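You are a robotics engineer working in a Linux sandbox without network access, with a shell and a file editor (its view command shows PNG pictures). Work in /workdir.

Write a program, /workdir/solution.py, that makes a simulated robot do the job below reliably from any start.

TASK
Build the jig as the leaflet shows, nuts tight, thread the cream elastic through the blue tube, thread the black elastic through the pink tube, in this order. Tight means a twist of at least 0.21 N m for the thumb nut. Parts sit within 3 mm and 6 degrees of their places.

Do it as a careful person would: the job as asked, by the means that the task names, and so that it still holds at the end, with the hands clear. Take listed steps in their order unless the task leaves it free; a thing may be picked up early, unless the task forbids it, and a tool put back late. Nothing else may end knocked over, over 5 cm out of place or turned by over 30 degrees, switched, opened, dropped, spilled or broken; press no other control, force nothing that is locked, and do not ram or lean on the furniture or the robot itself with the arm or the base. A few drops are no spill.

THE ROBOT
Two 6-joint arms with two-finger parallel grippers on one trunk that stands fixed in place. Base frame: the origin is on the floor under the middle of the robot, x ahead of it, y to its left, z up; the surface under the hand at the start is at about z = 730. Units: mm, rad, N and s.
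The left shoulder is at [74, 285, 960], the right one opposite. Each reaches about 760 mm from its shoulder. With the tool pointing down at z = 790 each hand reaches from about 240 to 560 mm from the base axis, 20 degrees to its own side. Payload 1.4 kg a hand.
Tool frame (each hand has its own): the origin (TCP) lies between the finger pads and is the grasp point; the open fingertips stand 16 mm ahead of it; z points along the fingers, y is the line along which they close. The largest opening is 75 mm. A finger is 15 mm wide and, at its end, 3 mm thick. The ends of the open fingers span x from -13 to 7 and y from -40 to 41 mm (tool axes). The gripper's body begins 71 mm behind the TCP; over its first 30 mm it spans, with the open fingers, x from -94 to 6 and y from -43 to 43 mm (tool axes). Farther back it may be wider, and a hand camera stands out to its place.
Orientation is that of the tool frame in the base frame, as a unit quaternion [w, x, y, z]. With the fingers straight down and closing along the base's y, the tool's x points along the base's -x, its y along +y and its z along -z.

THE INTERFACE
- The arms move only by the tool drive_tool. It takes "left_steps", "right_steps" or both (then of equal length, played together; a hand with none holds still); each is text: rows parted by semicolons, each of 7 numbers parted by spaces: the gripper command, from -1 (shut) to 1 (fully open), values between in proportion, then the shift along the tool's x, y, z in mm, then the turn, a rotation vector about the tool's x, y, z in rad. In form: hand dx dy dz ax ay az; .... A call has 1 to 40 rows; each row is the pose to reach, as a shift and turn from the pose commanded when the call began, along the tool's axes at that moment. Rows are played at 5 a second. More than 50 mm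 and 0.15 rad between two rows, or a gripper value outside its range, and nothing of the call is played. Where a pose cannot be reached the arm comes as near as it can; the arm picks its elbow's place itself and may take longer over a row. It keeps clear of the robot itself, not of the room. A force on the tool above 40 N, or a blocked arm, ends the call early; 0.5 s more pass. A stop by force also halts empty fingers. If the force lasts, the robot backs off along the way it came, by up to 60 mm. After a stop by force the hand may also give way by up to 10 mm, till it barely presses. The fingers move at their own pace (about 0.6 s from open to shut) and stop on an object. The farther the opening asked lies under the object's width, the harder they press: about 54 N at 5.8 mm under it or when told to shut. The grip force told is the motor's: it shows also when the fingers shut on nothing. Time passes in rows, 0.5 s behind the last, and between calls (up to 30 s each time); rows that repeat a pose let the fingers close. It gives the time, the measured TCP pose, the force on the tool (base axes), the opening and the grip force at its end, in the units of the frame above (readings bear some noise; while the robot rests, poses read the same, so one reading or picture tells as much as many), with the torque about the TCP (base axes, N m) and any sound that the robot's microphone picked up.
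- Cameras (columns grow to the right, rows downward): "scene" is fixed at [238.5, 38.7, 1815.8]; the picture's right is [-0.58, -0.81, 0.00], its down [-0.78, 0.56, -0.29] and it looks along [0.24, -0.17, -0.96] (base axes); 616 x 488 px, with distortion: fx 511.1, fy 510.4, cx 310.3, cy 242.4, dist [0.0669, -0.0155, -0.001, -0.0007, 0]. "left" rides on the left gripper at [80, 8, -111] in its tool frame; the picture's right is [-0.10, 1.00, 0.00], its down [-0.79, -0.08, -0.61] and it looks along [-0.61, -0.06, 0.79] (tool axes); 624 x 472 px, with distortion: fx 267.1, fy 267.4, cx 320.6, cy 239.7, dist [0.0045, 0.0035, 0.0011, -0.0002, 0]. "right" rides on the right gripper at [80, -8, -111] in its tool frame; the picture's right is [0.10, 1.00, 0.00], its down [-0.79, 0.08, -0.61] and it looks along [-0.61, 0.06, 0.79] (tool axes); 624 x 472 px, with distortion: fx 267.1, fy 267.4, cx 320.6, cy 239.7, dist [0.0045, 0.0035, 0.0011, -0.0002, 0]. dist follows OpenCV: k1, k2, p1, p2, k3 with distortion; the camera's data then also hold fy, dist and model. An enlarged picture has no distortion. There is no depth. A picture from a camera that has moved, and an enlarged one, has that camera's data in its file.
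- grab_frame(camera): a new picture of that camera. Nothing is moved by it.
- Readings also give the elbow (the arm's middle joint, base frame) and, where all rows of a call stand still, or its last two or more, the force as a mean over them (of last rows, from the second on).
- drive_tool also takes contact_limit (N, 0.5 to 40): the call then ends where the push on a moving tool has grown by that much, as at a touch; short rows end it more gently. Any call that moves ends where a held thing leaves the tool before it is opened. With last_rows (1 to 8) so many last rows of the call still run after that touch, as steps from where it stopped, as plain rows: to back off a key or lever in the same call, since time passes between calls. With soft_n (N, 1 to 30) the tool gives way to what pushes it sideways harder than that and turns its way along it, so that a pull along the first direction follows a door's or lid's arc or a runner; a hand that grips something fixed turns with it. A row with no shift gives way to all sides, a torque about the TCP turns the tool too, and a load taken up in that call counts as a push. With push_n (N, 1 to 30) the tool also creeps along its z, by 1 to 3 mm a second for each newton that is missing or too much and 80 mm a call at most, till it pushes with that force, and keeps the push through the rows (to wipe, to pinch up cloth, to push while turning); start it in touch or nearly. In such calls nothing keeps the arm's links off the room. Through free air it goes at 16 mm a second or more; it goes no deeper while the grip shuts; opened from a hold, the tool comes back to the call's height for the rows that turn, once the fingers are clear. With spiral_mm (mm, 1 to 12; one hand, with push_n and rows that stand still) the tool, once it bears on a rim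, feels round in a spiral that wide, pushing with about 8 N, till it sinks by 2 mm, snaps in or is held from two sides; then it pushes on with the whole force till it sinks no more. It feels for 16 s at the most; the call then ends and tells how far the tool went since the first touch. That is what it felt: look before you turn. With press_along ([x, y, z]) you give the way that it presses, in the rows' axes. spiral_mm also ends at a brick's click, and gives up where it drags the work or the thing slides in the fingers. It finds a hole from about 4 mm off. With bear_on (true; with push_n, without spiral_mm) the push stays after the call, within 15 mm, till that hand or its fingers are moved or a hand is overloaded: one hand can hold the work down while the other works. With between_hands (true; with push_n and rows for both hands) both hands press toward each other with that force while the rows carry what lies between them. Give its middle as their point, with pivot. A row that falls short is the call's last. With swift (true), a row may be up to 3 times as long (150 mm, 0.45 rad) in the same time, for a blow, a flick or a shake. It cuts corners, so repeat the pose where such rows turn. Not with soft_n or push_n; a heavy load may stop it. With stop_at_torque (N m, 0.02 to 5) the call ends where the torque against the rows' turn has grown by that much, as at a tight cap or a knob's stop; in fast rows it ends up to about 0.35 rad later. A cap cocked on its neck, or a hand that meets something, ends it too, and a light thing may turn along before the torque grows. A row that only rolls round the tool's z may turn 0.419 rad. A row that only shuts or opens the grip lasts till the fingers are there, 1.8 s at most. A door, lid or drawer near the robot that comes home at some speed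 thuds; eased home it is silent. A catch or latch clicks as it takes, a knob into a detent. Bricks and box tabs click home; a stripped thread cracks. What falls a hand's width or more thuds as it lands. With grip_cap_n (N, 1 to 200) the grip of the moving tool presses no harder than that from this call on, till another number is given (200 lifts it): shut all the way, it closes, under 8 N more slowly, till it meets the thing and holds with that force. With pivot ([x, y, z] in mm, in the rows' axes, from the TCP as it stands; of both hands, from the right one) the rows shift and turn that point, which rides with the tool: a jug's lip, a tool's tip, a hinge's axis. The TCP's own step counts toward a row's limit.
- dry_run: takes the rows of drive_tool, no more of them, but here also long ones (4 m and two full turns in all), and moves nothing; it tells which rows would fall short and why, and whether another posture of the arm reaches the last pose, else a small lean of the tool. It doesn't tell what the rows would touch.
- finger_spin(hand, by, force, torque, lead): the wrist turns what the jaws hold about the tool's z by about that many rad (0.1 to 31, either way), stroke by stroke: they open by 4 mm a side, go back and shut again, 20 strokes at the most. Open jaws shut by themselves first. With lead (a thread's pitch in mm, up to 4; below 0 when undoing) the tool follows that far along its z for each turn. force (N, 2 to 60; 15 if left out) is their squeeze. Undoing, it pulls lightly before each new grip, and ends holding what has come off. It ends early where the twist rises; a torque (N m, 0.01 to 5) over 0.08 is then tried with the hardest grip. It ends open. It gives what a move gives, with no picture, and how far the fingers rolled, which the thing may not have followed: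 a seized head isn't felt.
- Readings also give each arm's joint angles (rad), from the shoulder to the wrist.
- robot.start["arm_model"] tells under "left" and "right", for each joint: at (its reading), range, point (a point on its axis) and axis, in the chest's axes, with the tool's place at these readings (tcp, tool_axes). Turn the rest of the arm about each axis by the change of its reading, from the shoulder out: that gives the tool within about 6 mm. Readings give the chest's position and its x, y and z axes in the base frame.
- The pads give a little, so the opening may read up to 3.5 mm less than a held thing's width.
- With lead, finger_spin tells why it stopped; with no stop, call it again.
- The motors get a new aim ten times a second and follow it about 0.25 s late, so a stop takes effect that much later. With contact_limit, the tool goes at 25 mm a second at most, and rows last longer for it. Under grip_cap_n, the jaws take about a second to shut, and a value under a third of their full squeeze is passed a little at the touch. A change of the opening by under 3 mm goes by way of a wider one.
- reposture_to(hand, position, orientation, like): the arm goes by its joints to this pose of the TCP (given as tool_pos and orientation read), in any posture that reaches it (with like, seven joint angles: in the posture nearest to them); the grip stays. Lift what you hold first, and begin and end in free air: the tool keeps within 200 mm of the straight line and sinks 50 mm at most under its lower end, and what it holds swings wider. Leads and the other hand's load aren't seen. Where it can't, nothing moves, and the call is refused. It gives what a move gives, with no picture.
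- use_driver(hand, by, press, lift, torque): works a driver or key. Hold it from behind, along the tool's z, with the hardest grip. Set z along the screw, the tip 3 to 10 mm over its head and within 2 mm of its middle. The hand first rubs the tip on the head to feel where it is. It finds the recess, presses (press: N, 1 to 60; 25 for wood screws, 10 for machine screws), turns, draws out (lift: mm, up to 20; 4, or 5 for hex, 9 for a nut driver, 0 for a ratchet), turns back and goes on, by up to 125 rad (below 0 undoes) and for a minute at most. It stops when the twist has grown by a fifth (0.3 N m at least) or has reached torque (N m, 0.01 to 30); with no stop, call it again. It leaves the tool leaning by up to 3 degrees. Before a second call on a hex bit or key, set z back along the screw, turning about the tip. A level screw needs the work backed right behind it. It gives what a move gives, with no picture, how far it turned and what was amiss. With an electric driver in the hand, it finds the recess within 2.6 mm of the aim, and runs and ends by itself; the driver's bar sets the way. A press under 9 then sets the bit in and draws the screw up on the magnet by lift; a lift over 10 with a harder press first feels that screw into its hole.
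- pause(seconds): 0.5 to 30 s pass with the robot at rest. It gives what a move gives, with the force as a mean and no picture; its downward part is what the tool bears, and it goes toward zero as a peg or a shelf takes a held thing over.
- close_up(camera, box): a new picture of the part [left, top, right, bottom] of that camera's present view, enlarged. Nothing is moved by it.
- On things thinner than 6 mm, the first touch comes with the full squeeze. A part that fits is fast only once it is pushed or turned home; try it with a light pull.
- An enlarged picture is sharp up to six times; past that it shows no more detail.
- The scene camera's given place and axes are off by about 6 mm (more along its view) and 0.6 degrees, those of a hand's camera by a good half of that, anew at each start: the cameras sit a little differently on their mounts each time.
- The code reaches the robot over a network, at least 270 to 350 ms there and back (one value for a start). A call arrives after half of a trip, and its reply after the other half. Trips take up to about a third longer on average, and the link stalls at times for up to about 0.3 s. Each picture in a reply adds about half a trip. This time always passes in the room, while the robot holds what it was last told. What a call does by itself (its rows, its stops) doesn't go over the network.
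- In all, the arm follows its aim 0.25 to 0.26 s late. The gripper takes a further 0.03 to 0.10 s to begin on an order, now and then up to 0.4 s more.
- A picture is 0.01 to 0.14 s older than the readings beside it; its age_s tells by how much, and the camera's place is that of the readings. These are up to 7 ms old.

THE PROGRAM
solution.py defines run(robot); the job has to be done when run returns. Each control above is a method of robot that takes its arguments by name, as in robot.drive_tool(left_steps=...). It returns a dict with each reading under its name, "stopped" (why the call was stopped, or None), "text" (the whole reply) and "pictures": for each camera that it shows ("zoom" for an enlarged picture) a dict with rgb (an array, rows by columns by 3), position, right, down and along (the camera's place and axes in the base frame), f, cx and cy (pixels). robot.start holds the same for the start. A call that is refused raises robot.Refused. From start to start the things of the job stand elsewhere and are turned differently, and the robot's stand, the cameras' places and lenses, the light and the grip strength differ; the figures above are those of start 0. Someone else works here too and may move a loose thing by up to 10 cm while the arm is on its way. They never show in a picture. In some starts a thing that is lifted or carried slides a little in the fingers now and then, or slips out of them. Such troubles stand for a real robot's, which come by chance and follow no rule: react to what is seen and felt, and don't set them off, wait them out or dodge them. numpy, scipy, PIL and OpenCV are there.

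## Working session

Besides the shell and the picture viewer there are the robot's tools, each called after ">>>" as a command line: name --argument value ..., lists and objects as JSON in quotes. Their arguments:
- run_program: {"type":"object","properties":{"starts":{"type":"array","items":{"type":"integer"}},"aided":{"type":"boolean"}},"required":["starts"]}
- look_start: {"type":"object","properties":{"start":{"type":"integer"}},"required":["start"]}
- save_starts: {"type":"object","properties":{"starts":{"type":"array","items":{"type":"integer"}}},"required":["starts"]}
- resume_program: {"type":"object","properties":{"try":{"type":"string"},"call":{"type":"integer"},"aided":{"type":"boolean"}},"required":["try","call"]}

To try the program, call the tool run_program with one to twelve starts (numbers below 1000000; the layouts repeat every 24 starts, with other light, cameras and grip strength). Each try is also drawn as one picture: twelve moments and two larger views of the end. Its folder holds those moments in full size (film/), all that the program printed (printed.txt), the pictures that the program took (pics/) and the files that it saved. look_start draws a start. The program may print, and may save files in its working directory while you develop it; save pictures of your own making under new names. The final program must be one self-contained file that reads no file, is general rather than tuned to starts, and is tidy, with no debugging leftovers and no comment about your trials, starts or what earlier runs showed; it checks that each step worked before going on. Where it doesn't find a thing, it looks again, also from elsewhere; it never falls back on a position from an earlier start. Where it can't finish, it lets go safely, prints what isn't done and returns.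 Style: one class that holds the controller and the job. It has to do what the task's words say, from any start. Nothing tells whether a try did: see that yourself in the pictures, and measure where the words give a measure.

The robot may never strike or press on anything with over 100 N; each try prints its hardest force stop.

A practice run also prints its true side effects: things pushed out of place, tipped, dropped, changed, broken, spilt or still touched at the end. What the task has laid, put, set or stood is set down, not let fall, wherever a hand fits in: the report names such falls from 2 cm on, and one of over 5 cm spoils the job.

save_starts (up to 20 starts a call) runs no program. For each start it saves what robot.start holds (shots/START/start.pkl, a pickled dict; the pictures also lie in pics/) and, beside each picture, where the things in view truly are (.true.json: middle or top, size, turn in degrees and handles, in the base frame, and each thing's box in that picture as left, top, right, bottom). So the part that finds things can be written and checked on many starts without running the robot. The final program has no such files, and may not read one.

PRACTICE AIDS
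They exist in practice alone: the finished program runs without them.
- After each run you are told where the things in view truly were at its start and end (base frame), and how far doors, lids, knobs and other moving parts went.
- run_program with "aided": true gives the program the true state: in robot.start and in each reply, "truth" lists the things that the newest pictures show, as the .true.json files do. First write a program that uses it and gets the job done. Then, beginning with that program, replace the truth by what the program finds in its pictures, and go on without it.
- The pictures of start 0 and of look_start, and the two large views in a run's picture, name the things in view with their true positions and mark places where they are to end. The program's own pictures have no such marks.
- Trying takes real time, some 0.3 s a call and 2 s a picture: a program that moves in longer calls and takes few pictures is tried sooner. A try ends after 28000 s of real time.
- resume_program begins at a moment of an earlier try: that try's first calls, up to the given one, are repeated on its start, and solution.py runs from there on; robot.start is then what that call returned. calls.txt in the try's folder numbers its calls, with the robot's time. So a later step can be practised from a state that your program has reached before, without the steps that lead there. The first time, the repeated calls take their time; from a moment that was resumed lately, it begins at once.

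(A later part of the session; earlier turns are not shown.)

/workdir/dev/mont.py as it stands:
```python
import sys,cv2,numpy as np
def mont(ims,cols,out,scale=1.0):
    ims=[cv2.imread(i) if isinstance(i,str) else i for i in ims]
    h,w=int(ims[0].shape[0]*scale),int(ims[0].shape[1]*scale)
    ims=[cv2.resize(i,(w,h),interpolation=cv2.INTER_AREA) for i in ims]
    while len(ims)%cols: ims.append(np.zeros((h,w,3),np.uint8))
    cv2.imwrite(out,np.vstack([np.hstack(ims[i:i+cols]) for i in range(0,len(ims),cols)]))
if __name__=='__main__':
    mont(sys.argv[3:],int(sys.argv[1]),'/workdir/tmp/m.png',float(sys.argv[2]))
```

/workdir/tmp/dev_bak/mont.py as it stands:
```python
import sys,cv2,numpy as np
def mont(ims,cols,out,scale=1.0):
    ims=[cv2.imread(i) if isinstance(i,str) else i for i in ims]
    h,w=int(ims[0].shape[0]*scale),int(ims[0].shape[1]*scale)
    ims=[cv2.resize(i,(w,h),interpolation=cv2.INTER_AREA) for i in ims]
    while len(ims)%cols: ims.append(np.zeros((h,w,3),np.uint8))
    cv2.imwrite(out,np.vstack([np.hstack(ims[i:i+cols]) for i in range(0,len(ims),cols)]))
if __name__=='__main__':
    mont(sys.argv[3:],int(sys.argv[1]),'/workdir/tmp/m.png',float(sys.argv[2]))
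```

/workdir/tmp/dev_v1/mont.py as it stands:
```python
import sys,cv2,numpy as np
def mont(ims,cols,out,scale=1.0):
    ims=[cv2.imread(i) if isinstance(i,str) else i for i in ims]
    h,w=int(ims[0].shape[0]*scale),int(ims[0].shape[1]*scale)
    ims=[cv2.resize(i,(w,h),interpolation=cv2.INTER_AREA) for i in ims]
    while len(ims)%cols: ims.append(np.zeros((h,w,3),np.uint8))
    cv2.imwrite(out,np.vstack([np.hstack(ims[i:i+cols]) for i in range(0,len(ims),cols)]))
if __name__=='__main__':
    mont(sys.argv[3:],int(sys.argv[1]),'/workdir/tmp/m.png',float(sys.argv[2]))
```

View /workdir/runs/048_start138/film.png

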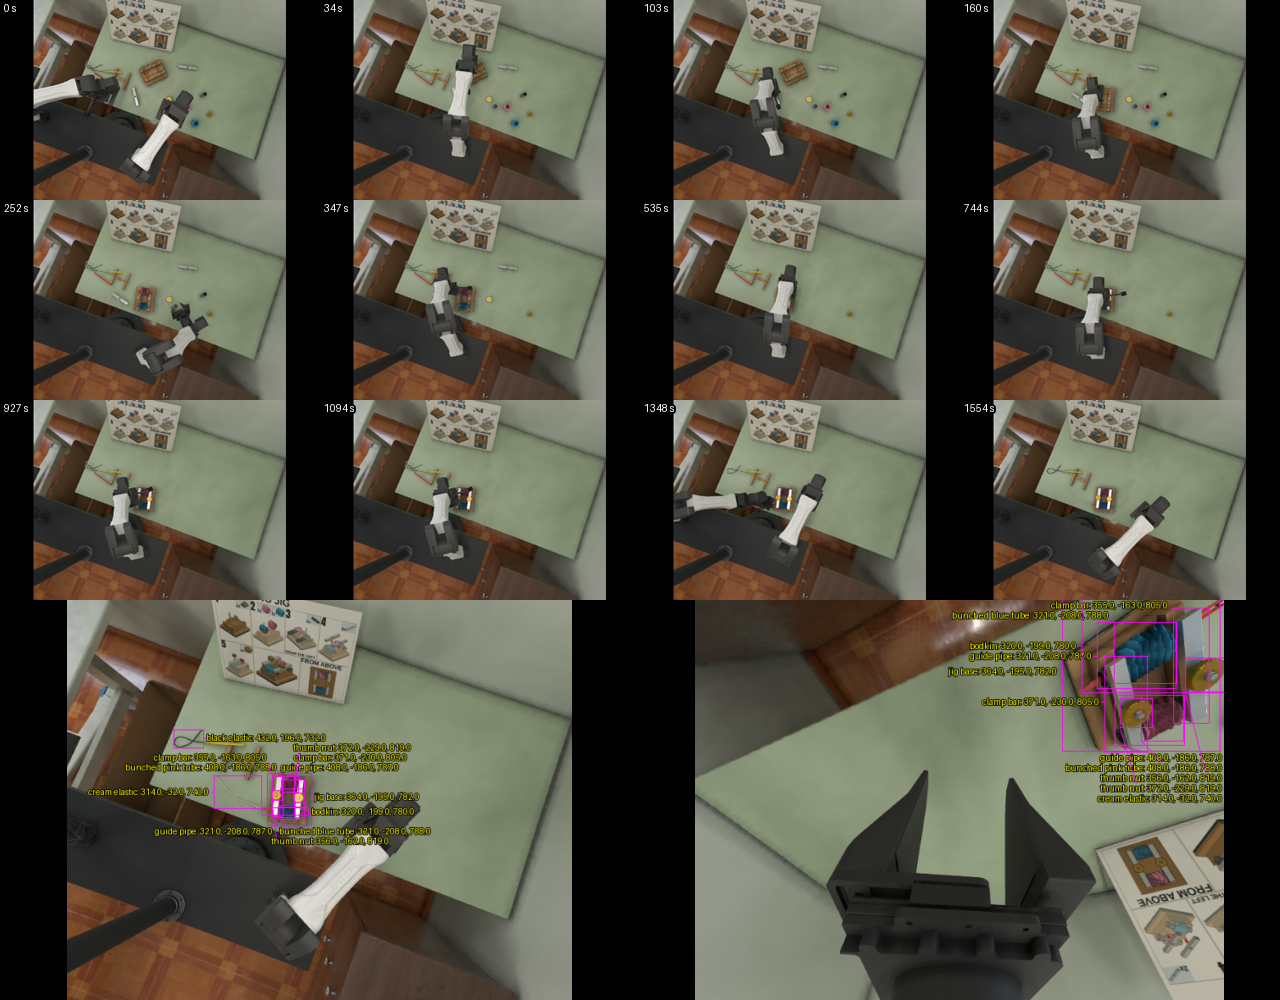

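```bash
cd /workdir; ls runs/048_start138 | head; cat dev/at.py; awk 'NR>=470' runs/048_start138/calls.txt | cut -c1-170 | head -220
```

```text
calls.txt
film
film.png
pics
printed.txt
solution.py
"""at.py run t0 t1 [cols] [scale] [every]: zoom pictures of a try between two robot times -> tmp/m.png"""
import sys,cv2,os,glob
sys.path.insert(0,'/workdir/dev')
from mont import mont
d='/workdir/runs/'+sys.argv[1]; t0,t1=map(float,sys.argv[2:4]); a=sys.argv[4:]+['4','0.5','1'][len(sys.argv)-4:]
F=sorted(glob.glob(d+'/pics/*_zoom.png'),key=lambda s:int(s.split('/')[-1].split('_')[0]))
C=[l.split() for l in open(d+'/calls.txt') if l.split()[3]=='close_up']; ims=[]
for i,(w,f) in enumerate(zip(C,F)):
    if t0<=float(w[1])<=t1:
        im=cv2.imread(f); cv2.putText(im,'v%d #%s %ss'%(i,w[0],w[1]),(4,462),0,0.9,(255,255,255),2); ims.append(im)
ims=ims[::int(a[2])]; print(len(ims))
mont(ims,min(int(a[0]),len(ims)),'/workdir/tmp/m.png',float(a[1]))
470 1010.5 s drive_tool
471 1018.1 s drive_tool
472 1018.4 s close_up
473 1020.6 s drive_tool
474 1027.6 s drive_tool
475 1029.1 s drive_tool
476 1036.7 s drive_tool
477 1037.0 s close_up
478 1038.7 s drive_tool
479 1040.1 s drive_tool
480 1047.9 s drive_tool
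481 1049.3 s drive_tool
482 1057.0 s drive_tool
483 1057.3 s close_up
484 1059.0 s drive_tool
485 1066.2 s drive_tool
486 1067.6 s drive_tool
487 1075.3 s drive_tool
488 1075.6 s close_up
489 1077.7 s drive_tool
490 1084.7 s drive_tool
491 1086.1 s drive_tool
492 1093.7 s drive_tool
493 1094.0 s close_up
494 1095.7 s drive_tool
495 1100.9 s drive_tool
496 1102.5 s drive_tool
497 1104.1 s drive_tool
498 1105.7 s drive_tool
499 1107.3 s drive_tool
500 1109.0 s drive_tool
501 1110.4 s drive_tool
502 1111.7 s drive_tool
503 1115.0 s drive_tool
504 1115.3 s close_up
505 1118.0 s drive_tool
506 1118.3 s close_up
507 1123.8 s drive_tool
508 1129.2 s drive_tool
509 1129.5 s close_up
510 1135.1 s drive_tool
511 1135.5 s close_up
512 1141.6 s drive_tool
513 1141.9 s close_up
514 1148.6 s drive_tool
515 1149.0 s close_up
516 1152.7 s drive_tool
517 1153.0 s close_up
518 1159.3 s drive_tool
519 1159.6 s close_up
520 1164.2 s drive_tool
521 1164.5 s close_up
522 1166.8 s drive_tool
523 1167.1 s close_up
524 1172.7 s drive_tool
525 1173.0 s close_up
526 1175.7 s drive_tool
527 1176.0 s close_up
528 1178.5 s drive_tool
529 1178.8 s close_up
530 1181.4 s drive_tool
531 1181.8 s close_up
532 1184.2 s drive_tool
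533 1184.5 s close_up
534 1185.7 s drive_tool
535 1188.4 s drive_tool
536 1188.7 s close_up
537 1191.1 s drive_tool
538 1191.5 s close_up
539 1193.9 s drive_tool
540 1194.2 s close_up
541 1197.2 s drive_tool
542 1197.5 s close_up
543 1200.3 s drive_tool
544 1200.6 s close_up
545 1205.7 s drive_tool
546 1206.1 s close_up
547 1208.7 s drive_tool
548 1210.5 s drive_tool
549 1211.9 s drive_tool
550 1213.5 s drive_tool
551 1216.4 s drive_tool
552 1219.4 s drive_tool
553 1219.7 s close_up
554 1223.4 s drive_tool
555 1223.7 s close_up
556 1226.0 s drive_tool
557 1227.4 s drive_tool
558 1227.8 s close_up
559 1231.3 s drive_tool
560 1234.4 s drive_tool
561 1236.4 s drive_tool
562 1238.4 s drive_tool
563 1240.4 s drive_tool
564 1242.5 s drive_tool
565 1244.3 s drive_tool
566 1245.7 s drive_tool
567 1247.1 s drive_tool
568 1252.0 s drive_tool
569 1254.3 s drive_tool
570 1254.6 s close_up
571 1257.7 s drive_tool
572 1258.0 s close_up
573 1261.1 s drive_tool
574 1266.9 s drive_tool
575 1267.2 s close_up
576 1269.7 s drive_tool
577 1270.0 s close_up
578 1276.2 s drive_tool
579 1276.5 s close_up
580 1279.1 s drive_tool
581 1280.9 s drive_tool
582 1282.3 s drive_tool
583 1284.6 s drive_tool
584 1286.6 s drive_tool
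585 1288.8 s drive_tool
586 1291.0 s drive_tool
587 1292.5 s drive_tool
588 1296.4 s drive_tool
589 1296.8 s close_up
590 1300.0 s drive_tool
591 1300.3 s close_up
592 1305.1 s drive_tool
593 1305.4 s close_up
594 1307.9 s drive_tool
595 1309.8 s drive_tool
596 1311.2 s drive_tool
597 1312.8 s drive_tool
598 1314.5 s drive_tool
599 1317.8 s drive_tool
600 1318.1 s close_up
601 1321.6 s drive_tool
602 1321.9 s close_up
603 1324.8 s drive_tool
604 1326.2 s drive_tool
605 1327.6 s drive_tool
606 1329.1 s drive_tool
607 1330.5 s drive_tool
608 1330.8 s close_up
609 1334.6 s drive_tool
610 1337.8 s drive_tool
611 1339.8 s drive_tool
612 1341.8 s drive_tool
613 1343.8 s drive_tool
614 1345.9 s drive_tool
615 1347.7 s drive_tool
616 1349.3 s drive_tool
617 1350.7 s drive_tool
618 1355.5 s drive_tool
619 1357.8 s drive_tool
620 1358.1 s close_up
621 1361.3 s drive_tool
622 1361.6 s close_up
623 1364.7 s drive_tool
624 1370.5 s drive_tool
625 1370.8 s close_up
626 1373.3 s drive_tool
627 1373.7 s close_up
628 1378.8 s drive_tool
629 1379.2 s close_up
630 1381.7 s drive_tool
631 1383.6 s drive_tool
632 1385.0 s drive_tool
633 1387.2 s drive_tool
634 1388.7 s drive_tool
635 1391.8 s drive_tool
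636 1392.1 s close_up
637 1395.4 s drive_tool
638 1395.7 s close_up
639 1398.4 s drive_tool
640 1399.8 s drive_tool
641 1400.2 s close_up
642 1403.7 s drive_tool
643 1406.9 s drive_tool
644 1409.1 s drive_tool
645 1411.1 s drive_tool
646 1413.1 s drive_tool
647 1415.2 s drive_tool
648 1417.0 s drive_tool
649 1418.4 s drive_tool
650 1419.8 s drive_tool
651 1424.6 s drive_tool
652 1426.8 s drive_tool
653 1427.1 s close_up
654 1429.9 s drive_tool
655 1430.3 s close_up
656 1433.6 s drive_tool
657 1439.3 s drive_tool
658 1439.7 s close_up
659 1442.2 s drive_tool
660 1442.5 s close_up
661 1473.6 s drive_tool
662 1476.5 s drive_tool
663 1476.9 s close_up
664 1480.0 s drive_tool
665 1480.3 s close_up
666 1511.5 s drive_tool
667 1514.4 s drive_tool
668 1514.7 s close_up
669 1517.8 s drive_tool
670 1518.2 s close_up
671 1549.4 s drive_tool
672 1554.3 s drive_tool
```

```bash
cd /workdir; cat dev/main.py; cat dev/trace.py; cat dev/script_full.py
```

```text
    # ------------------------------------------------------------ the job as a whole

    def free_hand(self, hand):
        """Set down what the hand holds, and lift it clear."""
        self.check_hold(hand)
        if self.held[hand] and self.held[hand].kind in self.fed:
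            return self.let_go(hand, 26, 50 * UP)
        if self.tool(hand)[2, 3] < TABLE + (160 if self.held[hand] else 130):
            if not self.held[hand] and 3 < self.width(hand) and self.opening[hand] < 1:
                self.fingers(hand, self.width(hand) + 12)
            self.line(hand, moved(self.tool(hand), 45 * UP))
        if self.held[hand]:
            self.put_down(hand)

    def attempt(self, step, *args):
        """Do a step. Where it goes wrong, say why: False."""
        try:
            step(*args)
        except Exception as trouble:
            print(trouble)
            return False
        return True

    def persist(self, step, *args):
        """Do a step; where it goes wrong, tidy up and begin it again. False where that doesn't help."""
        for _ in range(6):
            if self.attempt(step, *args):
                return True
            for hand in SIDE:
                self.attempt(self.free_hand, hand)
        return False

    def work(self):
        """Do the steps in their order, then let go, clear the hands and tell what isn't done."""
        steps = [("find the parts", self.survey),
                 ("bring the base within reach", self.set_base_right),
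                 ("lay in the blue tube", self.lay_tube, -LANE_Y),
                 ("lay in the pink tube", self.lay_tube, LANE_Y),
                 ("slide a pipe into the blue tube", self.slide_pipe, -LANE_Y),
                 ("slide a pipe into the pink tube", self.slide_pipe, LANE_Y),
                 ("fit the first bar", self.fit_bar, STUD_X),
                 ("fit the second bar", self.fit_bar, -STUD_X),
                 ("tighten the first nut", self.screw_nut, STUD_X),
                 ("tighten the second nut", self.screw_nut, -STUD_X),
                 ("thread the cream elastic", self.thread, -LANE_Y),
                 ("thread the black elastic", self.thread, LANE_Y)]
        while steps and self.persist(*steps[0][1:]):
            steps.pop(0)
        for hand in SIDE:
            if self.held[hand]:
                self.attempt(self.touch_down, hand, self.held[hand].T)
                self.attempt(self.let_go, hand, self.width(hand) + 20, 60 * UP)
            self.attempt(self.park, hand)
        print("Not done: " + ", ".join(step[0] for step in steps) + "." if steps else "The jig is built and threaded.")


def run(robot):
    Job(robot).work()


# ================================================================ DEV ONLY
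import weakref, gc, resource, pickle, sys, time, os, traceback, functools
np.set_printoptions(precision=1, suppress=True, linewidth=200)
DEV = dict(stack=[], depth=0, calls=0, views=[], clock=0.0, job=None)


def brief(v):
    if isinstance(v, np.ndarray) and v.shape == (4, 4):
        return "[%.1f %.1f %.1f|z %.2f %.2f %.2f]" % (*v[:3, 3], *v[:3, 2])
    if isinstance(v, Part): return v.kind + "@%.0f,%.0f" % tuple(v.T[:2, 3])
    if isinstance(v, View): return "v%d" % v.n
    if isinstance(v, Fit): return "fit(%.2f n%d c%.2f %s)" % (v.score, v.count, v.cover, brief(v.T))
    if isinstance(v, (float, np.floating)): return "%.2f" % v
    if isinstance(v, np.ndarray): return str(v) if v.size <= 6 else "arr"
    if isinstance(v, (list, tuple)): return "(" + ",".join(brief(x) for x in v) + ")" if len(v) <= 4 else "list%d" % len(v)
    if callable(v): return "fn"
    return str(v)[:60]


def say(*a):
    print("%6.1f #%d" % (DEV["clock"], DEV["calls"]), " " * DEV["depth"], *[x if isinstance(x, str) else brief(x) for x in a])


class DevStop(BaseException): pass


class Spy:
    def __init__(self, robot):
        self.r, self.start, self.Refused = robot, robot.start, robot.Refused

    def __getattr__(self, name):
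        def call(**kw):
            if DEV["clock"] > 2500: raise DevStop("dev time limit")
            r = getattr(self.r, name)(**kw)
            if name not in ("close_up", "grab_frame"):
                with open("calls.pkl", "ab") as f: pickle.dump((name, kw, {k: v for k, v in r.items() if k not in ("pictures", "truth")}, DEV["stack"][-1:]), f)
            DEV["calls"] += 1
            DEV["clock"] = r.get("clock", DEV["clock"])
            if r.get("truth"): DEV["truth"] = r["truth"]
            odd = [l for l in r["text"].split("\n") if not l.startswith(("left_", "right_", "chest", "clock", "taken", "truth")) and "joints allow" not in l and "stops so far" not in l]
            if odd and name not in ("close_up", "dry_run"): say("  TEXT", name, " | ".join(odd)[:420])
            return r
        return call


QUIET = "pull_way drawing_grasps blank_nuts leeway bar_seat lane jig streak_of reading joints tool width play things obstacles clearance slack raised sweep route repose loads room_at spare check_hold follow resync grasps of_kind stranger held_at seated nod swing off_line nudge land persist attempt accept best_grasp reach_at on_table well_placed".split()


def traced(name, fn):
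    @functools.wraps(fn)
    def inner(self, *a, **k):
        leaf = name in ("look", "line", "settle", "fingers", "base_in", "travel")
        t0 = time.process_time()
        if not leaf: say(name, *a)
        DEV["depth"] += 1
        DEV["stack"].append(name)
        try:
            r = fn(self, *a, **k)
        except Trouble as e:
            DEV["depth"] -= 1
            say("!!", name, str(e)); raise
        except Exception as e:
            DEV["depth"] -= 1
            if not hasattr(e, "told"): e.told = 1; print("!! BUG", traceback.format_exc())
            raise
        finally:
            DEV["stack"].pop()
        DEV["depth"] -= 1
        if name == "look":
            r.n = DEV["count"] = DEV.get("count", -1) + 1; r.fits = []; DEV["views"].append(weakref.ref(r)); gc.collect(); r.call = DEV["calls"]; r.truth = DEV.get("truth"); r.width = self.width(a[0]); r.things = [(k, T.copy()) for sh, T in self.things() for k in SHAPES if SHAPES[k] is sh]
            say("look", a[0], r, "zoom %.1f" % (r.f / 267), "cpu %.1f" % (time.process_time() - t0))
        elif name in ("line", "travel", "settle"):
            now = self.tool(a[0])
            say(name, a[0], a[1], "off", now[:3, 3] - a[1][:3, 3], "%.1fdeg" % np.degrees(gap(now, a[1])[1]), "F", np.array(self.reply[a[0] + "_contact_force"]), "w", self.width(a[0]), "->", r, *(["cpu %.1f" % (time.process_time() - t0)] if name == "travel" else []))
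        elif name == "base_in":
            say(name, *a, "->", None if r is None else untwist(inv(self.cal.base()) @ r) * [1, 1, 1, 57, 57, 57], a[0].fits[-1][2] if a[0].fits else None, "cpu %.1f" % (time.process_time() - t0))
        elif leaf or r is not None:
            say(name, *(a if leaf else ()), "->", r)
        if name in CHECKPOINTS: checkpoint(self, name)
        return r
    return inner


CHECKPOINTS = ("survey", "set_base_right", "lay_tube", "slide_pipe", "fit_bar", "screw_nut", "thread")
_refine = refine


def refine(views, shape, T, *a, **k):
    f = _refine(views, shape, T, *a, **k)
    for v in views:
        if hasattr(v, "fits"): v.fits.append((([n for n in SHAPES if SHAPES[n] is shape] + ["base"])[0], inv(v.cam) @ f.T, f))
    return f


def checkpoint(job, name):
    state = {k: v for k, v in job.__dict__.items() if k not in ("robot", "reply") and not callable(v)}
    for p in job.parts: p.shape = None
    parts = list(job.parts)
    state["parts"] = [dict(p.__dict__) for p in parts]
    for p in job.parts: p.shape = SHAPES[p.kind]
    state["cal"] = job.cal.__dict__; state["held"] = {h: None for h in SIDE}
    state["reply"] = {k: v for k, v in job.reply.items() if k != "pictures"}
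    pickle.dump(state, open("state_%d.pkl" % (DEV["calls"] + DEV.get("first", 0)), "wb"))
    say("CHECKPOINT", name, DEV["calls"] + DEV.get("first", 0), "MB", resource.getrusage(0).ru_maxrss // 1024)


def restore(robot, path):
    job = Job.__new__(Job); state = pickle.load(open(path, "rb")); job.__dict__.update(state)
    job.__dict__.setdefault("calibrated", {"right": True, "left": False})
    job.robot = robot; job.cal = Calibration.__new__(Calibration); job.cal.__dict__.update(state["cal"])
    if len(job.cal.x) == 33:
        job.cal.x = np.r_[job.cal.x, 0, 0]; job.cal.P = np.pad(job.cal.P, (0, 2)); job.cal.P[33, 33] = job.cal.P[34, 34] = 25
        job.free = {"right": job.room > 0, "left": np.zeros(job.room.shape, bool)}; job.fixtures = {"right": job.fixtures, "left": np.zeros((0, 3))}; job.fed = set()
    job.parts = []; job.__dict__.setdefault("fed", set()); job.__dict__.setdefault("front_known", True); job.__dict__.setdefault("laid", []); job.__dict__.setdefault("rack", np.zeros(GRID.shape[:2], bool))
    for d in state["parts"]:
        p = Part(d["kind"], d["T"]); p.__dict__.update(d); p.shape = SHAPES[p.kind]; job.parts.append(p)
    if "frame" not in job.__dict__:
        job.frame, job.builder, job.pull = np.eye(4), "right", LONG_PULL
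        job.free = {"kit": job.free["right"], "bodkins": job.free["left"]}; job.fixtures = {"kit": job.fixtures["right"], "bodkins": job.fixtures["left"]}
    job.__dict__.setdefault("margin", 0.15)
    DEV["first"] = int(path.split("_")[-1][:-4])
    return job


def dump_view(v):
    if hasattr(v, "things"):
        os.makedirs("views", exist_ok=True)
        pickle.dump(dict(png=cv2.imencode(".png", v.rgb)[1], f=v.f, centre=v.centre, hand=v.hand, joints=v.joints, cam=getattr(v, "cam0", v.cam), mount=v.mount, table=v.table, frame=v.frame, width=v.width, truth=v.truth, things=v.things,
                         fits=[(k, T, f.score) for k, T, f in v.fits]), open("views/%d.pkl" % v.n, "wb"))


View.__del__ = dump_view


def dump():
    for v in DEV["views"]:
        if v() is not None and DEV.get("end"): dump_view(v())


for _n, _f in list(Job.__dict__.items()):
    if callable(_f) and not _n.startswith("_") and _n not in QUIET:
        setattr(Job, _n, traced(_n, _f))


def run(robot):
    sys.stdout = open("log.txt", "w", buffering=1)
    spy = Spy(robot)
    try:
        resumed = robot.start.get("clock", 1) > 0
        job = restore(spy, "/workdir/runs/" + RESUME) if resumed else Job(spy)
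        DEV["job"] = job
        script(job, resumed)
    except BaseException:
        print(traceback.format_exc())
    DEV["end"] = True; dump()
    if DEV["job"]:
        j = DEV["job"]; say("END cpu %.0f" % time.process_time(), *j.parts[:4]); say(*j.parts[4:]); say("base", j.cal.base(), np.degrees(j.cal.x[32]), "x", np.degrees(j.cal.x[:6]), j.cal.x[9:12])

RESUME = None


def lay_flat(job, kind):
    part = job.take(kind); hand = job.builder
    R = facing(part.T, job.tool(hand), kind)
    rest = pose(hand_frame(0, np.pi / 2) if job.in_hand[hand][0, 2] > 0 else hand_frame(0, -np.pi / 2), [*part.T[:2, 3], TABLE + (13 if kind == "pipe" else 23)])
    if kind == "pipe": rest = pose(rest[:3, :3] @ ry(-0.12), rest[:3, 3] + 6 * UP)
    rest = job.free_spot(hand, part, rest)
    job.touch_down(hand, rest)
    job.let_go(hand, job.width(hand) + 14, 60 * UP)


def spoil(job, what):
    for w in what:
        try:
            if w == "nut":
                part = min(job.of_kind("nut"), key=lambda p: abs(bearing(job.builder, p.T[:3, 3])[1] - 430))
                old = job.grasps
                job.grasps = lambda p, T, f: old(p, T @ pose(rx(np.pi)), f)
                try: ok = job.pick(job.builder, part, True)
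                finally: del job.grasps
                if ok: job.flip(job.builder)
            elif w == "bar":
                job.take("bar"); job.tip_over(job.builder)
            else:
                lay_flat(job, w)
        except Exception:
            print(traceback.format_exc()); job.attempt(job.free_hand, job.builder)
    job.attempt(job.recount)
    say("SPOILED", *[(p.kind, p.T) for p in job.parts[:4]]); say(*[(p.kind, p.T) for p in job.parts[4:]])


def script(job, resumed):
    start = int(os.getcwd().split("start")[-1].split("_")[0])
    todo = [{50: ("nut", "bar"), 52: ("blue", "pipe"), 57: ("pink", "pipe", "nut", "bar"), 59: ("bar", "nut", "pipe", "blue")}.get(start)]
    lay = Job.lay_tube
    def lay_tube(self, y):
        if todo[0]: what, todo[0] = todo[0], None; spoil(self, what)
        lay(self, y)
    Job.lay_tube = lay_tube
    job.work()
```

```bash
cd /workdir; python3 dev/at.py 048_start138 1160 1310 5 0.5
```

```text
24
```

View /workdir/tmp/m.png

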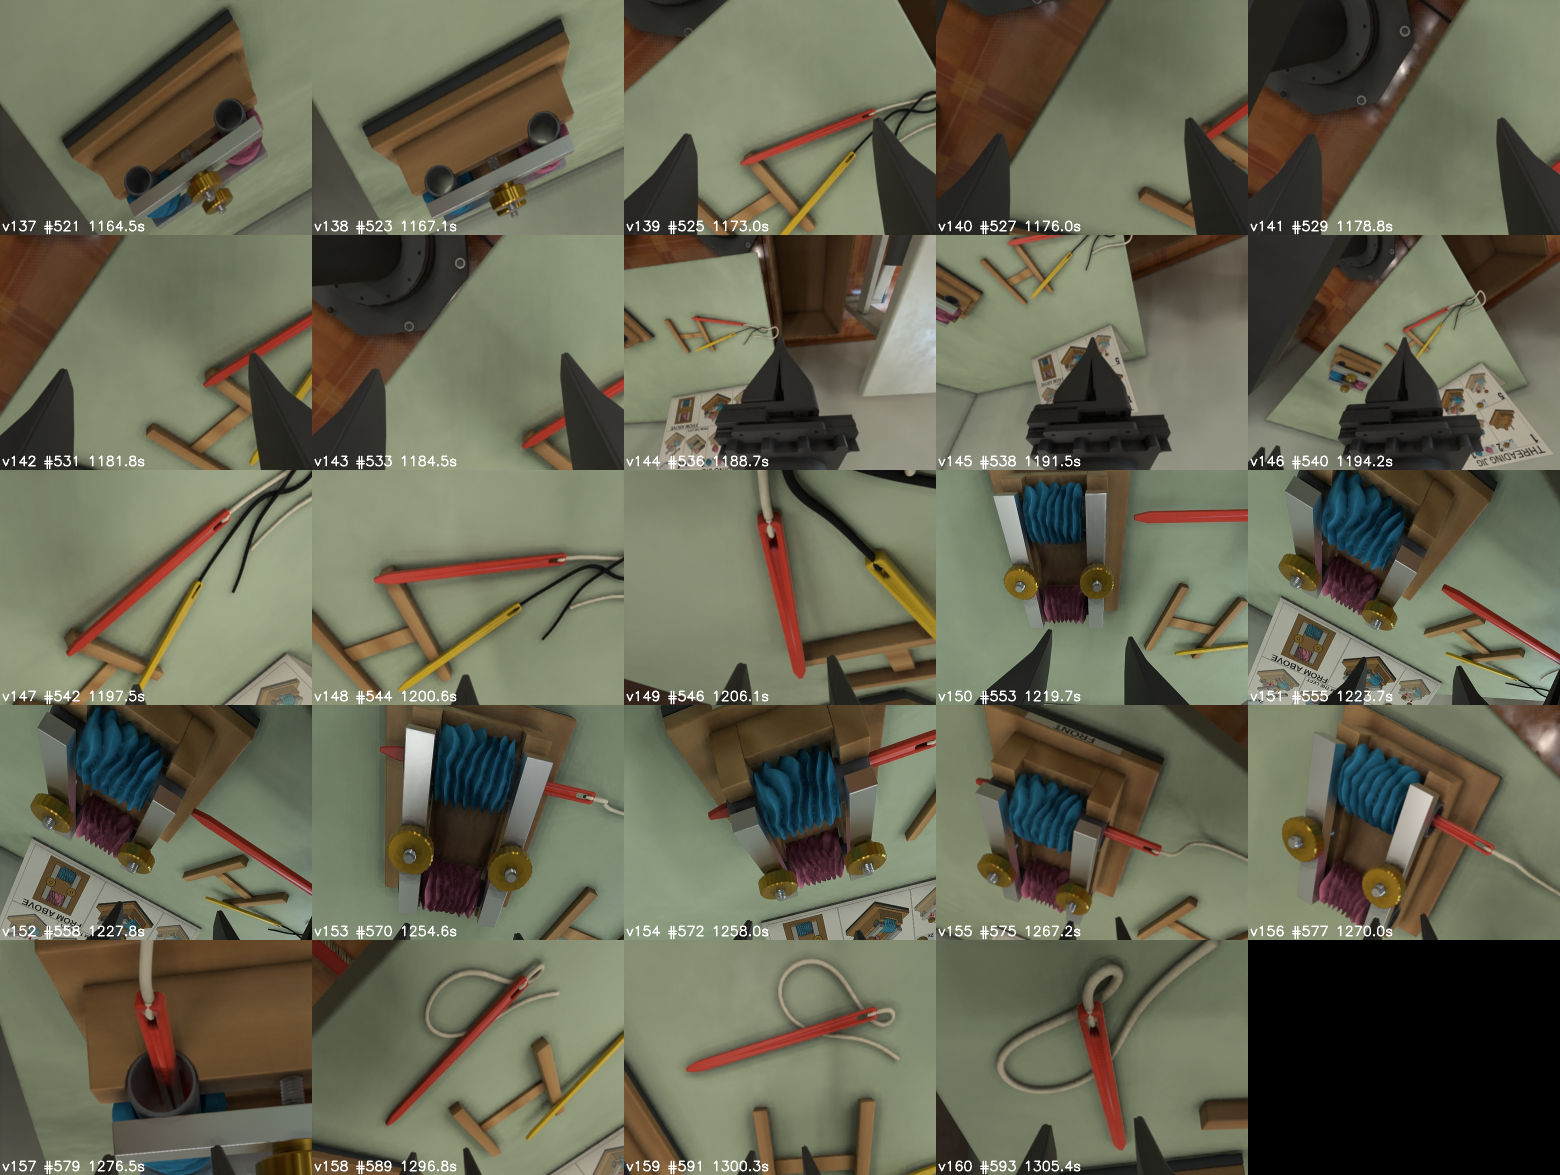

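```bash
cd /workdir; for d in runs/042_start* runs/040_start* runs/037_start*; do echo "== $d $(grep -h 'CHECKPOINT\|^.*base \[' $d/log.txt | tail -1 | cut -c1-90)"; awk '/ pushed /{p=$0} / draw /{d=1} / watch /{ if(d){print substr(p,1,150); print substr($0,1,120); d=0} }' $d/log.txt | sed 's/  */ /g'; done 2>/dev/null | head -150
```

```text
== runs/042_start135 1433.4 #607  base [448.8 244.9 730.0|z 0.00 0.00 1.00] -71.02 x [ 0.1 -0.2 -0.  -2.6  0.8 
1214.8 #499 pushed [8.9 -0.5 0.4|z -0.01 -0.00 1.00] short -1.89 [ 2. 1. -0.5]
1229.1 #507 watch [82.1 -1. -7.8] [0.1 0.1] was [83.1 0. -7. ] misfit 0.11
1214.8 #499 pushed [8.9 -0.5 0.4|z -0.01 -0.00 1.00] short -1.89 [ 2. 1. -0.5]
1258.4 #521 watch [250.8 6.2 -54.6] [-0.2 0.5] was [254.3 4. -38.3] misfit 0.86
1327.4 #555 pushed [6.4 -1.0 -1.4|z -0.00 0.00 1.00] short -0.71 [ 1.4 0.2 -0.8]
1342.1 #563 watch [81.7 -0.6 -8.7] [-1.4 -0.7] was [81.3 0. -7. ] misfit 2.07
1327.4 #555 pushed [6.4 -1.0 -1.4|z -0.00 0.00 1.00] short -0.71 [ 1.4 0.2 -0.8]
1369.3 #577 watch [161.2 1.8 2.6] [0.6 0.8] was [161.9 -0.1 2.5] misfit 0.07
== runs/042_start84 1431.0 #595  base [431.2 -117.7 730.0|z 0.00 0.00 1.00] 93.43 x [ 0.1 -0.8  0.7 -0.9  0.6 
1251.8 #513 pushed [4.4 0.4 -1.9|z 0.00 0.00 1.00] short 0.12 [-3.3 1.8 -0.9]
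1268.0 #521 watch [79.3 0. -7.8] [-0.3 -0.4] was [78.6 0. -7. ] misfit 0.36
1376.1 #570 pushed [8.9 0.1 -1.8|z -0.00 -0.00 1.00] short 0.54 [-1.9 2.3 -0.1]
1392.0 #578 watch [83.4 -1.4 -7.3] [-0.4 -0.1] was [83.1 0. -7. ] misfit 0.20
== runs/042_start85 1220.8 #536  base [383.5 -218.9 730.0|z 0.00 0.00 1.00] 96.12 x [-0.3 -0.7  0.8  0.7  1.1 
1057.7 #455 pushed [10.1 0.5 0.4|z -0.00 -0.00 1.00] short -0.30 [-2.6 3.7 -0.1]
1073.3 #463 watch [82.2 0.7 -7.9] [-0.2 -0.3] was [84.4 0. -7. ] misfit 0.27
1169.3 #511 pushed [10.9 0.7 -0.4|z 0.00 -0.00 1.00] short -0.40 [-1. 2.5 1.3]
1184.8 #519 watch [85.1 1.1 -7.1] [0. 0.2] was [85.1 0. -7. ] misfit 0.15
== runs/042_start86 1222.7 #528  base [393.2 -227.3 730.0|z 0.00 0.00 1.00] -83.40 x [-0.6 -0.8  0.7  0.8  2.6
1058.0 #446 pushed [12.5 0.4 0.4|z -0.00 -0.00 1.00] short -0.87 [-1.7 2.9 0.2]
1072.7 #454 watch [83. 1.1 -7. ] [-0.1 -0.1] was [86.8 0. -7. ] misfit 0.09
1171.9 #503 pushed [10.8 0.0 -1.4|z 0.00 -0.00 1.00] short -1.02 [-2.6 3.6 0.4]
1186.7 #511 watch [82. 0.8 -7. ] [0.6 0.9] was [85.2 0. -7. ] misfit 0.50
== runs/042_start88 1312.2 #557  base [413.4 -184.2 730.0|z 0.00 0.00 1.00] 85.84 x [-1.4 -0.1  0.3  2.4  0.1 
1150.0 #479 pushed [6.4 0.2 -0.3|z -0.00 0.00 1.00] short 0.19 [-4. 3.2 0.5]
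1165.4 #487 watch [73.5 0.9 -7.3] [-0.3 0. ] was [80.8 0. -7. ] misfit 0.42
1259.6 #532 pushed [9.2 0.7 -0.2|z -0.01 -0.00 1.00] short -0.32 [-2.5 2.3 0.3]
1274.9 #540 watch [83.8 -0.9 -7.4] [-0.2 -0.1] was [83.1 0. -7. ] misfit 0.10
== runs/042_start89 1278.0 #521  base [430.6 -138.9 730.0|z 0.00 0.00 1.00] 94.35 x [ 0.2 -0.7  0.5 -1.4 -1.3 
1102.1 #441 pushed [6.4 -0.1 0.0|z -0.00 0.00 1.00] short -0.14 [-2.9 2.6 0.7]
1118.5 #449 watch [76.4 -0.8 -7.5] [-0.7 -0.4] was [80.3 0. -7. ] misfit 0.57
1222.2 #496 pushed [9.2 -0.1 -0.4|z -0.00 -0.00 1.00] short -0.42 [-1.6 1.9 0.4]
1238.6 #504 watch [83.2 -1.2 -7.6] [-0.1 -0. ] was [83. 0. -7.] misfit 0.08
== runs/042_start90 1313.0 #561  base [366.0 -179.9 730.0|z 0.00 0.00 1.00] -74.38 x [-0.8 -0.6  0.9  1.  -0.3
1150.9 #482 pushed [10.2 0.3 0.3|z -0.00 0.00 1.00] short -0.08 [-0.7 2.4 -0.6]
1166.1 #490 watch [84.7 0.4 -7.5] [ 0.3 -0.1] was [84.2 0. -7. ] misfit 0.35
1261.0 #536 pushed [11.9 -1.0 -0.1|z -0.00 -0.00 1.00] short -0.68 [-2.5 2.6 -1.1]
1275.9 #544 watch [86.4 -0.1 -7.8] [-1. -0.] was [85.5 0. -7. ] misfit 1.05
== runs/042_start91 1297.5 #562  base [394.9 -199.1 730.0|z 0.00 0.00 1.00] 113.37 x [-0.5 -0.4  0.5  0.9  0.7
1129.8 #483 pushed [6.5 0.1 -1.2|z -0.00 -0.00 1.00] short -0.17 [-2.2 2.9 0.3]
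1146.0 #491 watch [82.1 1. -7.1] [ 0.6 -0.1] was [80.3 0. -7. ] misfit 0.65
1245.2 #537 pushed [11.0 0.6 0.7|z -0.00 -0.00 1.00] short -0.69 [-1.9 3.6 0.8]
1261.2 #545 watch [86.1 1.2 -7. ] [0.1 0.1] was [85.7 0. -7. ] misfit 0.20
== runs/042_start92 1250.3 #532  base [429.2 -131.1 730.0|z 0.00 0.00 1.00] 94.34 x [ 0.5 -0.4  0.3  0.2 -0.3 
1084.1 #454 pushed [3.6 -1.8 -1.4|z -0.00 -0.00 1.00] short -1.29 [-3.9 2.2 -0.3]
1100.0 #462 watch [77.6 2.2 -6.9] [-0.1 0.4] was [78.2 0. -7. ] misfit 0.81
1197.1 #507 pushed [9.0 0.3 -0.9|z 0.00 0.00 1.00] short 0.60 [-2. 1.8 0.2]
1212.7 #515 watch [81.7 -0.4 -7. ] [-0.2 -0.1] was [83.3 0. -7. ] misfit 0.11
== runs/042_start93 1305.0 #561  base [387.8 -183.5 730.0|z 0.00 0.00 1.00] 95.00 x [-2.8  0.4 -0.   3.8 -1.3 
1138.9 #482 pushed [10.1 0.4 -0.4|z -0.00 -0.01 1.00] short 0.24 [-2.7 2.4 0.7]
1154.9 #490 watch [83.1 -0.1 -7.1] [-0.5 -0.3] was [84.2 0. -7. ] misfit 0.28
1251.5 #536 pushed [9.5 -0.2 -1.3|z 0.00 -0.00 1.00] short -0.45 [-1.1 3.1 0.3]
1267.4 #544 watch [84.9 -1. -7.6] [-0.2 -0.2] was [84.5 0. -7. ] misfit 0.16
== runs/042_start94 1388.1 #605  base [451.5 -157.2 730.0|z 0.00 0.00 1.00] 95.92 x [-0.8  0.5 -0.1  3.7  0.6 
1159.2 #498 pushed [8.5 0.4 0.7|z -0.01 -0.00 1.00] short 0.37 [-3.8 2.2 0.1]
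1175.1 #506 watch [78.2 0.6 -8.3] [-0.7 -0.3] was [82.2 0. -7. ] misfit 0.66
1333.1 #580 pushed [8.9 -0.1 -0.3|z -0.00 -0.00 1.00] short -0.05 [-1.7 2.4 0.6]
1349.0 #588 watch [84.4 -1.7 -7.6] [-0.2 -0.2] was [82.9 0. -7. ] misfit 0.14
== runs/042_start95 1220.9 #513  base [387.8 -217.7 730.0|z 0.00 0.00 1.00] 85.73 x [-2.5  0.   0.3  3.4 -1.2 
1057.9 #437 pushed [6.6 0.8 -0.0|z -0.00 0.00 1.00] short 1.46 [-3.2 2.7 0.3]
1073.5 #445 watch [78.6 1.6 -7.2] [-0. 0.2] was [81.4 0. -7. ] misfit 0.44
1167.4 #488 pushed [12.5 0.5 -0.1|z -0.01 -0.00 1.00] short -1.19 [-2.1 2.1 -0.3]
1182.7 #496 watch [86.6 -1.3 -7.7] [-0.3 -0.1] was [85.9 0. -7. ] misfit 0.12
== runs/040_start108 1443.3 #620  base [432.2 -117.4 730.0|z 0.00 0.00 1.00] 94.59 x [ 0.1 -1.   0.7 -1.   0.6 
1275.6 #539 pushed [6.4 0.3 -0.9|z -0.00 0.00 1.00] short -0.32 [-3. 1.5 0.3]
1291.1 #547 watch [81.6 1.3 -6.8] [0.2 0.2] was [80.7 0. -7. ] misfit 0.16
1391.5 #595 pushed [7.8 0.9 -1.7|z 0.00 -0.00 1.00] short -0.35 [-1.2 2.4 0.9]
1406.7 #603 watch [82.5 1.2 -7.2] [-0.2 0. ] was [81.7 0. -7. ] misfit 0.21
== runs/040_start109 1322.4 #577  base [384.3 -221.5 730.0|z 0.00 0.00 1.00] 96.54 x [-0.4 -0.8  0.7  0.6  1.2 
1161.6 #498 pushed [8.7 -0.1 -1.0|z -0.00 -0.00 1.00] short 0.07 [-2.1 3.3 -0.4]
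1177.2 #506 watch [85.5 0.5 -7.2] [-0.3 -0.2] was [85. 0. -7.] misfit 0.18
1270.6 #552 pushed [9.3 -0.1 -0.7|z -0.00 0.00 1.00] short -0.15 [-1.5 2.2 0. ]
1286.2 #560 watch [83.4 1. -7. ] [-0.1 0.2] was [83.3 0. -7. ] misfit 0.20
== runs/040_start110 1239.5 #519  base [397.0 -215.5 730.0|z 0.00 0.00 1.00] -82.50 x [-0.3 -0.9  0.9  0.5  2.6
1072.4 #438 pushed [9.9 -0.4 -0.8|z 0.00 0.00 1.00] short 0.04 [-1.4 2.8 1.1]
1088.0 #446 watch [85.1 1.4 -7.3] [-0.1 0.1] was [84.2 0. -7. ] misfit 0.27
1187.5 #494 pushed [9.8 0.7 0.2|z -0.00 -0.00 1.00] short 0.59 [-3.5 3.2 0.8]
1203.2 #502 watch [80.4 -0.6 -8.1] [-1.2 -0.5] was [83.3 0. -7. ] misfit 0.81
== runs/040_start111 1214.6 #614  base [426.2 279.1 730.0|z 0.00 0.00 1.00] -64.50 x [0. 0. 0. 0. 0. 0.] [0. 0.
== runs/040_start112 1331.4 #569  base [426.5 -176.6 730.0|z 0.00 0.00 1.00] 84.91 x [-1.4  0.   0.2  2.5  0.2 
1166.6 #490 pushed [6.8 1.1 0.4|z -0.00 -0.00 1.00] short -0.25 [-4.2 3. 1. ]
1182.5 #498 watch [81.5 0.5 -7.1] [-0.4 -0.6] was [80.7 0. -7. ] misfit 0.30
1278.2 #544 pushed [8.9 -0.3 -0.5|z -0.00 -0.00 1.00] short -0.56 [-3.1 2.7 -0.3]
1294.0 #552 watch [83.5 1.2 -7.1] [-0.2 0. ] was [82.6 0. -7. ] misfit 0.18
== runs/040_start113  796.1 #444  base [419.8 -163.1 730.0|z 0.00 0.00 1.00] 95.16 x [-0.2 -0.7  0.  -1.2 -1.3 
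== runs/040_start114 1316.5 #596  base [356.2 -188.9 730.0|z 0.00 0.00 1.00] -76.35 x [ 0.  -0.5  0.8  1.  -0.4
1166.2 #522 pushed [9.8 -0.9 0.3|z -0.00 -0.00 1.00] short 0.37 [-0.5 3.2 0.5]
1181.2 #530 watch [84.6 -0.2 -7.8] [-0.4 0. ] was [83.3 0. -7. ] misfit 0.26
1267.2 #572 pushed [13.5 1.4 -0.1|z -0.00 -0.00 1.00] short -1.76 [-1.9 1.8 0.7]
1281.6 #580 watch [87.6 1.8 -7. ] [0.6 0.8] was [87.8 0. -7. ] misfit 0.47
== runs/040_start115 1292.7 #546  base [396.5 -203.6 730.0|z 0.00 0.00 1.00] 112.71 x [-0.4 -0.2  0.3  0.9  0.6
1126.8 #470 pushed [7.4 -0.1 -0.8|z 0.00 -0.00 1.00] short 0.64 [-1.9 2.9 0.3]
1142.8 #478 watch [81.6 -0.7 -7.5] [-0.4 -0.2] was [81.4 0. -7. ] misfit 0.20
1239.2 #521 pushed [12.4 0.9 0.5|z -0.00 0.00 1.00] short -0.37 [-0.7 2.8 -0.4]
1255.6 #529 watch [85.7 1.3 -7.3] [0. 0.2] was [85.5 0. -7. ] misfit 0.15
== runs/040_start116 1309.9 #565  base [429.7 -130.3 730.0|z 0.00 0.00 1.00] 93.84 x [ 0.7 -0.5  0.3  0.3 -0.2 
1144.1 #486 pushed [3.9 0.8 -0.2|z 0.00 0.00 1.00] short 0.22 [-3.4 2.2 0.8]
1159.4 #494 watch [76.6 0.4 -6.6] [-0.3 0.1] was [79. 0. -7.] misfit 0.43
1257.2 #540 pushed [7.1 1.6 -0.3|z 0.00 -0.00 1.00] short -1.33 [-1.2 1.6 0.4]
1272.6 #548 watch [79.8 1.3 -7. ] [-0.1 -0. ] was [81. 0. -7.] misfit 0.15
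== runs/040_start117 1318.1 #583  base [399.7 -182.9 730.0|z 0.00 0.00 1.00] 94.46 x [-2.6  0.4 -0.1  3.8 -1.5 
1148.9 #501 pushed [10.3 0.3 0.4|z -0.01 0.00 1.00] short -0.94 [-2.4 2.9 0.2]
1164.2 #509 watch [77.8 -0.5 -7.7] [-0.9 -0.5] was [84.3 0. -7. ] misfit 0.80
1264.9 #558 pushed [7.7 0.6 0.4|z -0.00 0.00 1.00] short 0.35 [-1.7 2.4 0.5]
1280.2 #566 watch [81.7 1.1 -7.1] [-0.2 -0.2] was [81.5 0. -7. ] misfit 0.13
== runs/040_start118 1309.7 #560  base [438.4 -148.5 730.0|z 0.00 0.00 1.00] 97.73 x [-0.7  0.5 -0.1  3.6  0.7 
1138.7 #478 pushed [7.7 -0.1 0.6|z -0.00 -0.00 1.00] short -0.72 [-3.8 4. 1.1]
1154.2 #486 watch [81.4 1.2 -7.8] [-0.5 -0.4] was [82.4 0. -7. ] misfit 0.36
1256.4 #535 pushed [7.1 0.5 -0.5|z -0.00 0.00 1.00] short -0.62 [-2.2 3.3 0.2]
1272.0 #543 watch [82.2 -1.3 -7.5] [-0.2 -0.2] was [81.1 0. -7. ] misfit 0.17
== runs/040_start119 1243.1 #533  base [378.7 -219.9 730.0|z 0.00 0.00 1.00] 93.80 x [-2.7  0.1  0.2  3.4 -1.1 
1074.4 #453 pushed [7.8 -0.2 -0.4|z -0.00 0.00 1.00] short 0.66 [-2.8 3.6 0.4]
1090.3 #461 watch [80.8 1.5 -7.8] [ 0.5 -0. ] was [82.8 0. -7. ] misfit 0.68
1189.8 #508 pushed [9.2 -1.3 -1.2|z 0.00 -0.00 1.00] short 0.23 [-1.2 2. 0.4]
1205.2 #516 watch [80.7 1.1 -7.5] [ 0.1 -0.1] was [83.6 0. -7. ] misfit 0.28
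== runs/037_start15 1373.7 #578  base [426.7 283.1 730.0|z 0.00 0.00 1.00] -63.41 x [ 0.2 -0.3  0.1 -2.5  0.8 
== runs/037_start39 1454.1 #578  base [428.4 274.6 730.0|z 0.00 0.00 1.00] -64.46 x [ 0.1 -0.3  0.  -2.3  0.8 
== runs/037_start41 1243.0 #526  base [432.2 -137.2 730.0|z 0.00 0.00 1.00] 94.61 x [ 0.2 -0.7  0.6 -1.5 -1.2 
1077.3 #448 pushed [8.9 -0.1 -1.1|z -0.00 -0.00 1.00] short -0.71 [-3.3 2.4 -0.3]
1092.7 #456 watch [78.9 0.3 -7. ] [-0.2 0. ] was [84. 0. -7.] misfit 0.25
1190.0 #501 pushed [9.0 -0.4 -0.2|z -0.00 -0.00 1.00] short 0.10 [-1.9 1.9 0.5]
1205.4 #509 watch [83.3 -1.2 -7.5] [-0.1 0. ] was [83.3 0. -7. ] misfit 0.07
== runs/037_start45 1298.1 #562  base [409.2 -180.9 730.0|z 0.00 0.00 1.00] 96.74 x [-2.4  0.3 -0.2  3.8 -1.4 
1136.2 #484 pushed [10.6 0.1 -0.6|z -0.00 0.00 1.00] short 0.05 [-4.1 1.3 0.5]
1151.4 #492 watch [84.4 -1. -7.3] [-0.4 -0.3] was [85.5 0. -7. ] misfit 0.24
1245.9 #537 pushed [8.9 0.1 -1.2|z -0.00 0.00 1.00] short -1.16 [-2. 2.1 0.7]
1261.2 #545 watch [83.2 -1. -7.5] [-0.2 -0.2] was [82.6 0. -7. ] misfit 0.16
== runs/037_start46 1321.7 #576  base [448.1 -161.6 730.0|z 0.00 0.00 1.00] 97.50 x [-0.6  0.3 -0.1  3.5  0.6 
1158.2 #498 pushed [5.6 1.0 -0.3|z -0.00 -0.00 1.00] short 0.76 [-3.3 2.7 0.8]
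1174.1 #506 watch [72.8 1.1 -9. ] [-0.8 -0.5] was [79. 0. -7.] misfit 1.21
1268.6 #551 pushed [7.2 0.9 -0.6|z 0.00 -0.00 1.00] short 0.06 [-3. 2.9 0.8]
1284.2 #559 watch [81.1 -0.9 -7.8] [-0.2 -0.2] was [80.7 0. -7. ] misfit 0.20
== runs/037_start57 1486.6 #624  base [422.8 -138.2 730.0|z 0.00 0.00 1.00] 97.24 x [-0.3 -0.6  0.5 -0.2  1.4 
1317.7 #543 pushed [5.4 -0.3 -1.4|z 0.00 -0.00 1.00] short 0.97 [-3.3 2.1 0.1]
1333.0 #551 watch [77.5 0.8 -7.1] [-0.2 0.2] was [79.5 0. -7. ] misfit 0.59
1433.9 #599 pushed [9.6 0.9 -1.3|z -0.00 0.00 1.00] short -0.82 [-1.8 2.9 0.7]
1449.4 #607 watch [84.5 1.1 -7. ] [-0.1 0.2] was [84.1 0. -7. ] misfit 0.20
== runs/037_start63 1229.5 #508  base [426.8 277.9 730.0|z 0.00 0.00 1.00] -64.08 x [ 0.3 -0.3  0.1 -2.4  0.9 
== runs/037_start65 1281.4 #546  base [431.1 -136.9 730.0|z 0.00 0.00 1.00] 94.63 x [-0.1 -0.8  0.6 -1.4 -1.2 
1112.3 #467 pushed [5.8 -1.0 -0.7|z -0.00 0.00 1.00] short 0.18 [-3. 2. 0.6]
1127.8 #475 watch [70.5 1.5 -7.4] [-0.2 0.1] was [79.6 0. -7. ] misfit 0.66
1226.7 #521 pushed [7.7 1.0 0.2|z -0.00 0.00 1.00] short 0.49 [-1.6 1.8 0.3]
1242.3 #529 watch [81.7 -1. -7.6] [-0.1 0. ] was [81.4 0. -7. ] misfit 0.10
== runs/037_start67 1229.9 #542  base [393.9 -204.4 730.0|z 0.00 0.00 1.00] 112.99 x [-0.4 -0.4  0.3  1.   0.7
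1062.2 #461 pushed [7.3 -0.3 0.6|z -0.00 -0.00 1.00] short -0.45 [-2.2 2.6 -0.2]
1077.7 #469 watch [82. 1. -7.1] [0.9 0.1] was [80.8 0. -7. ] misfit 0.81
1178.3 #517 pushed [9.2 -0.7 0.9|z -0.00 -0.00 1.00] short -0.91 [-1.3 2.4 0.9]
1194.0 #525 watch [84.7 1. -7.2] [-0. 0.1] was [83.2 0. -7. ] misfit 0.12
== runs/037_start69 1394.3 #600  base [401.8 -181.6 730.0|z 0.00 0.00 1.00] 95.23 x [-2.4  0.5 -0.2  3.8 -1.4 
```

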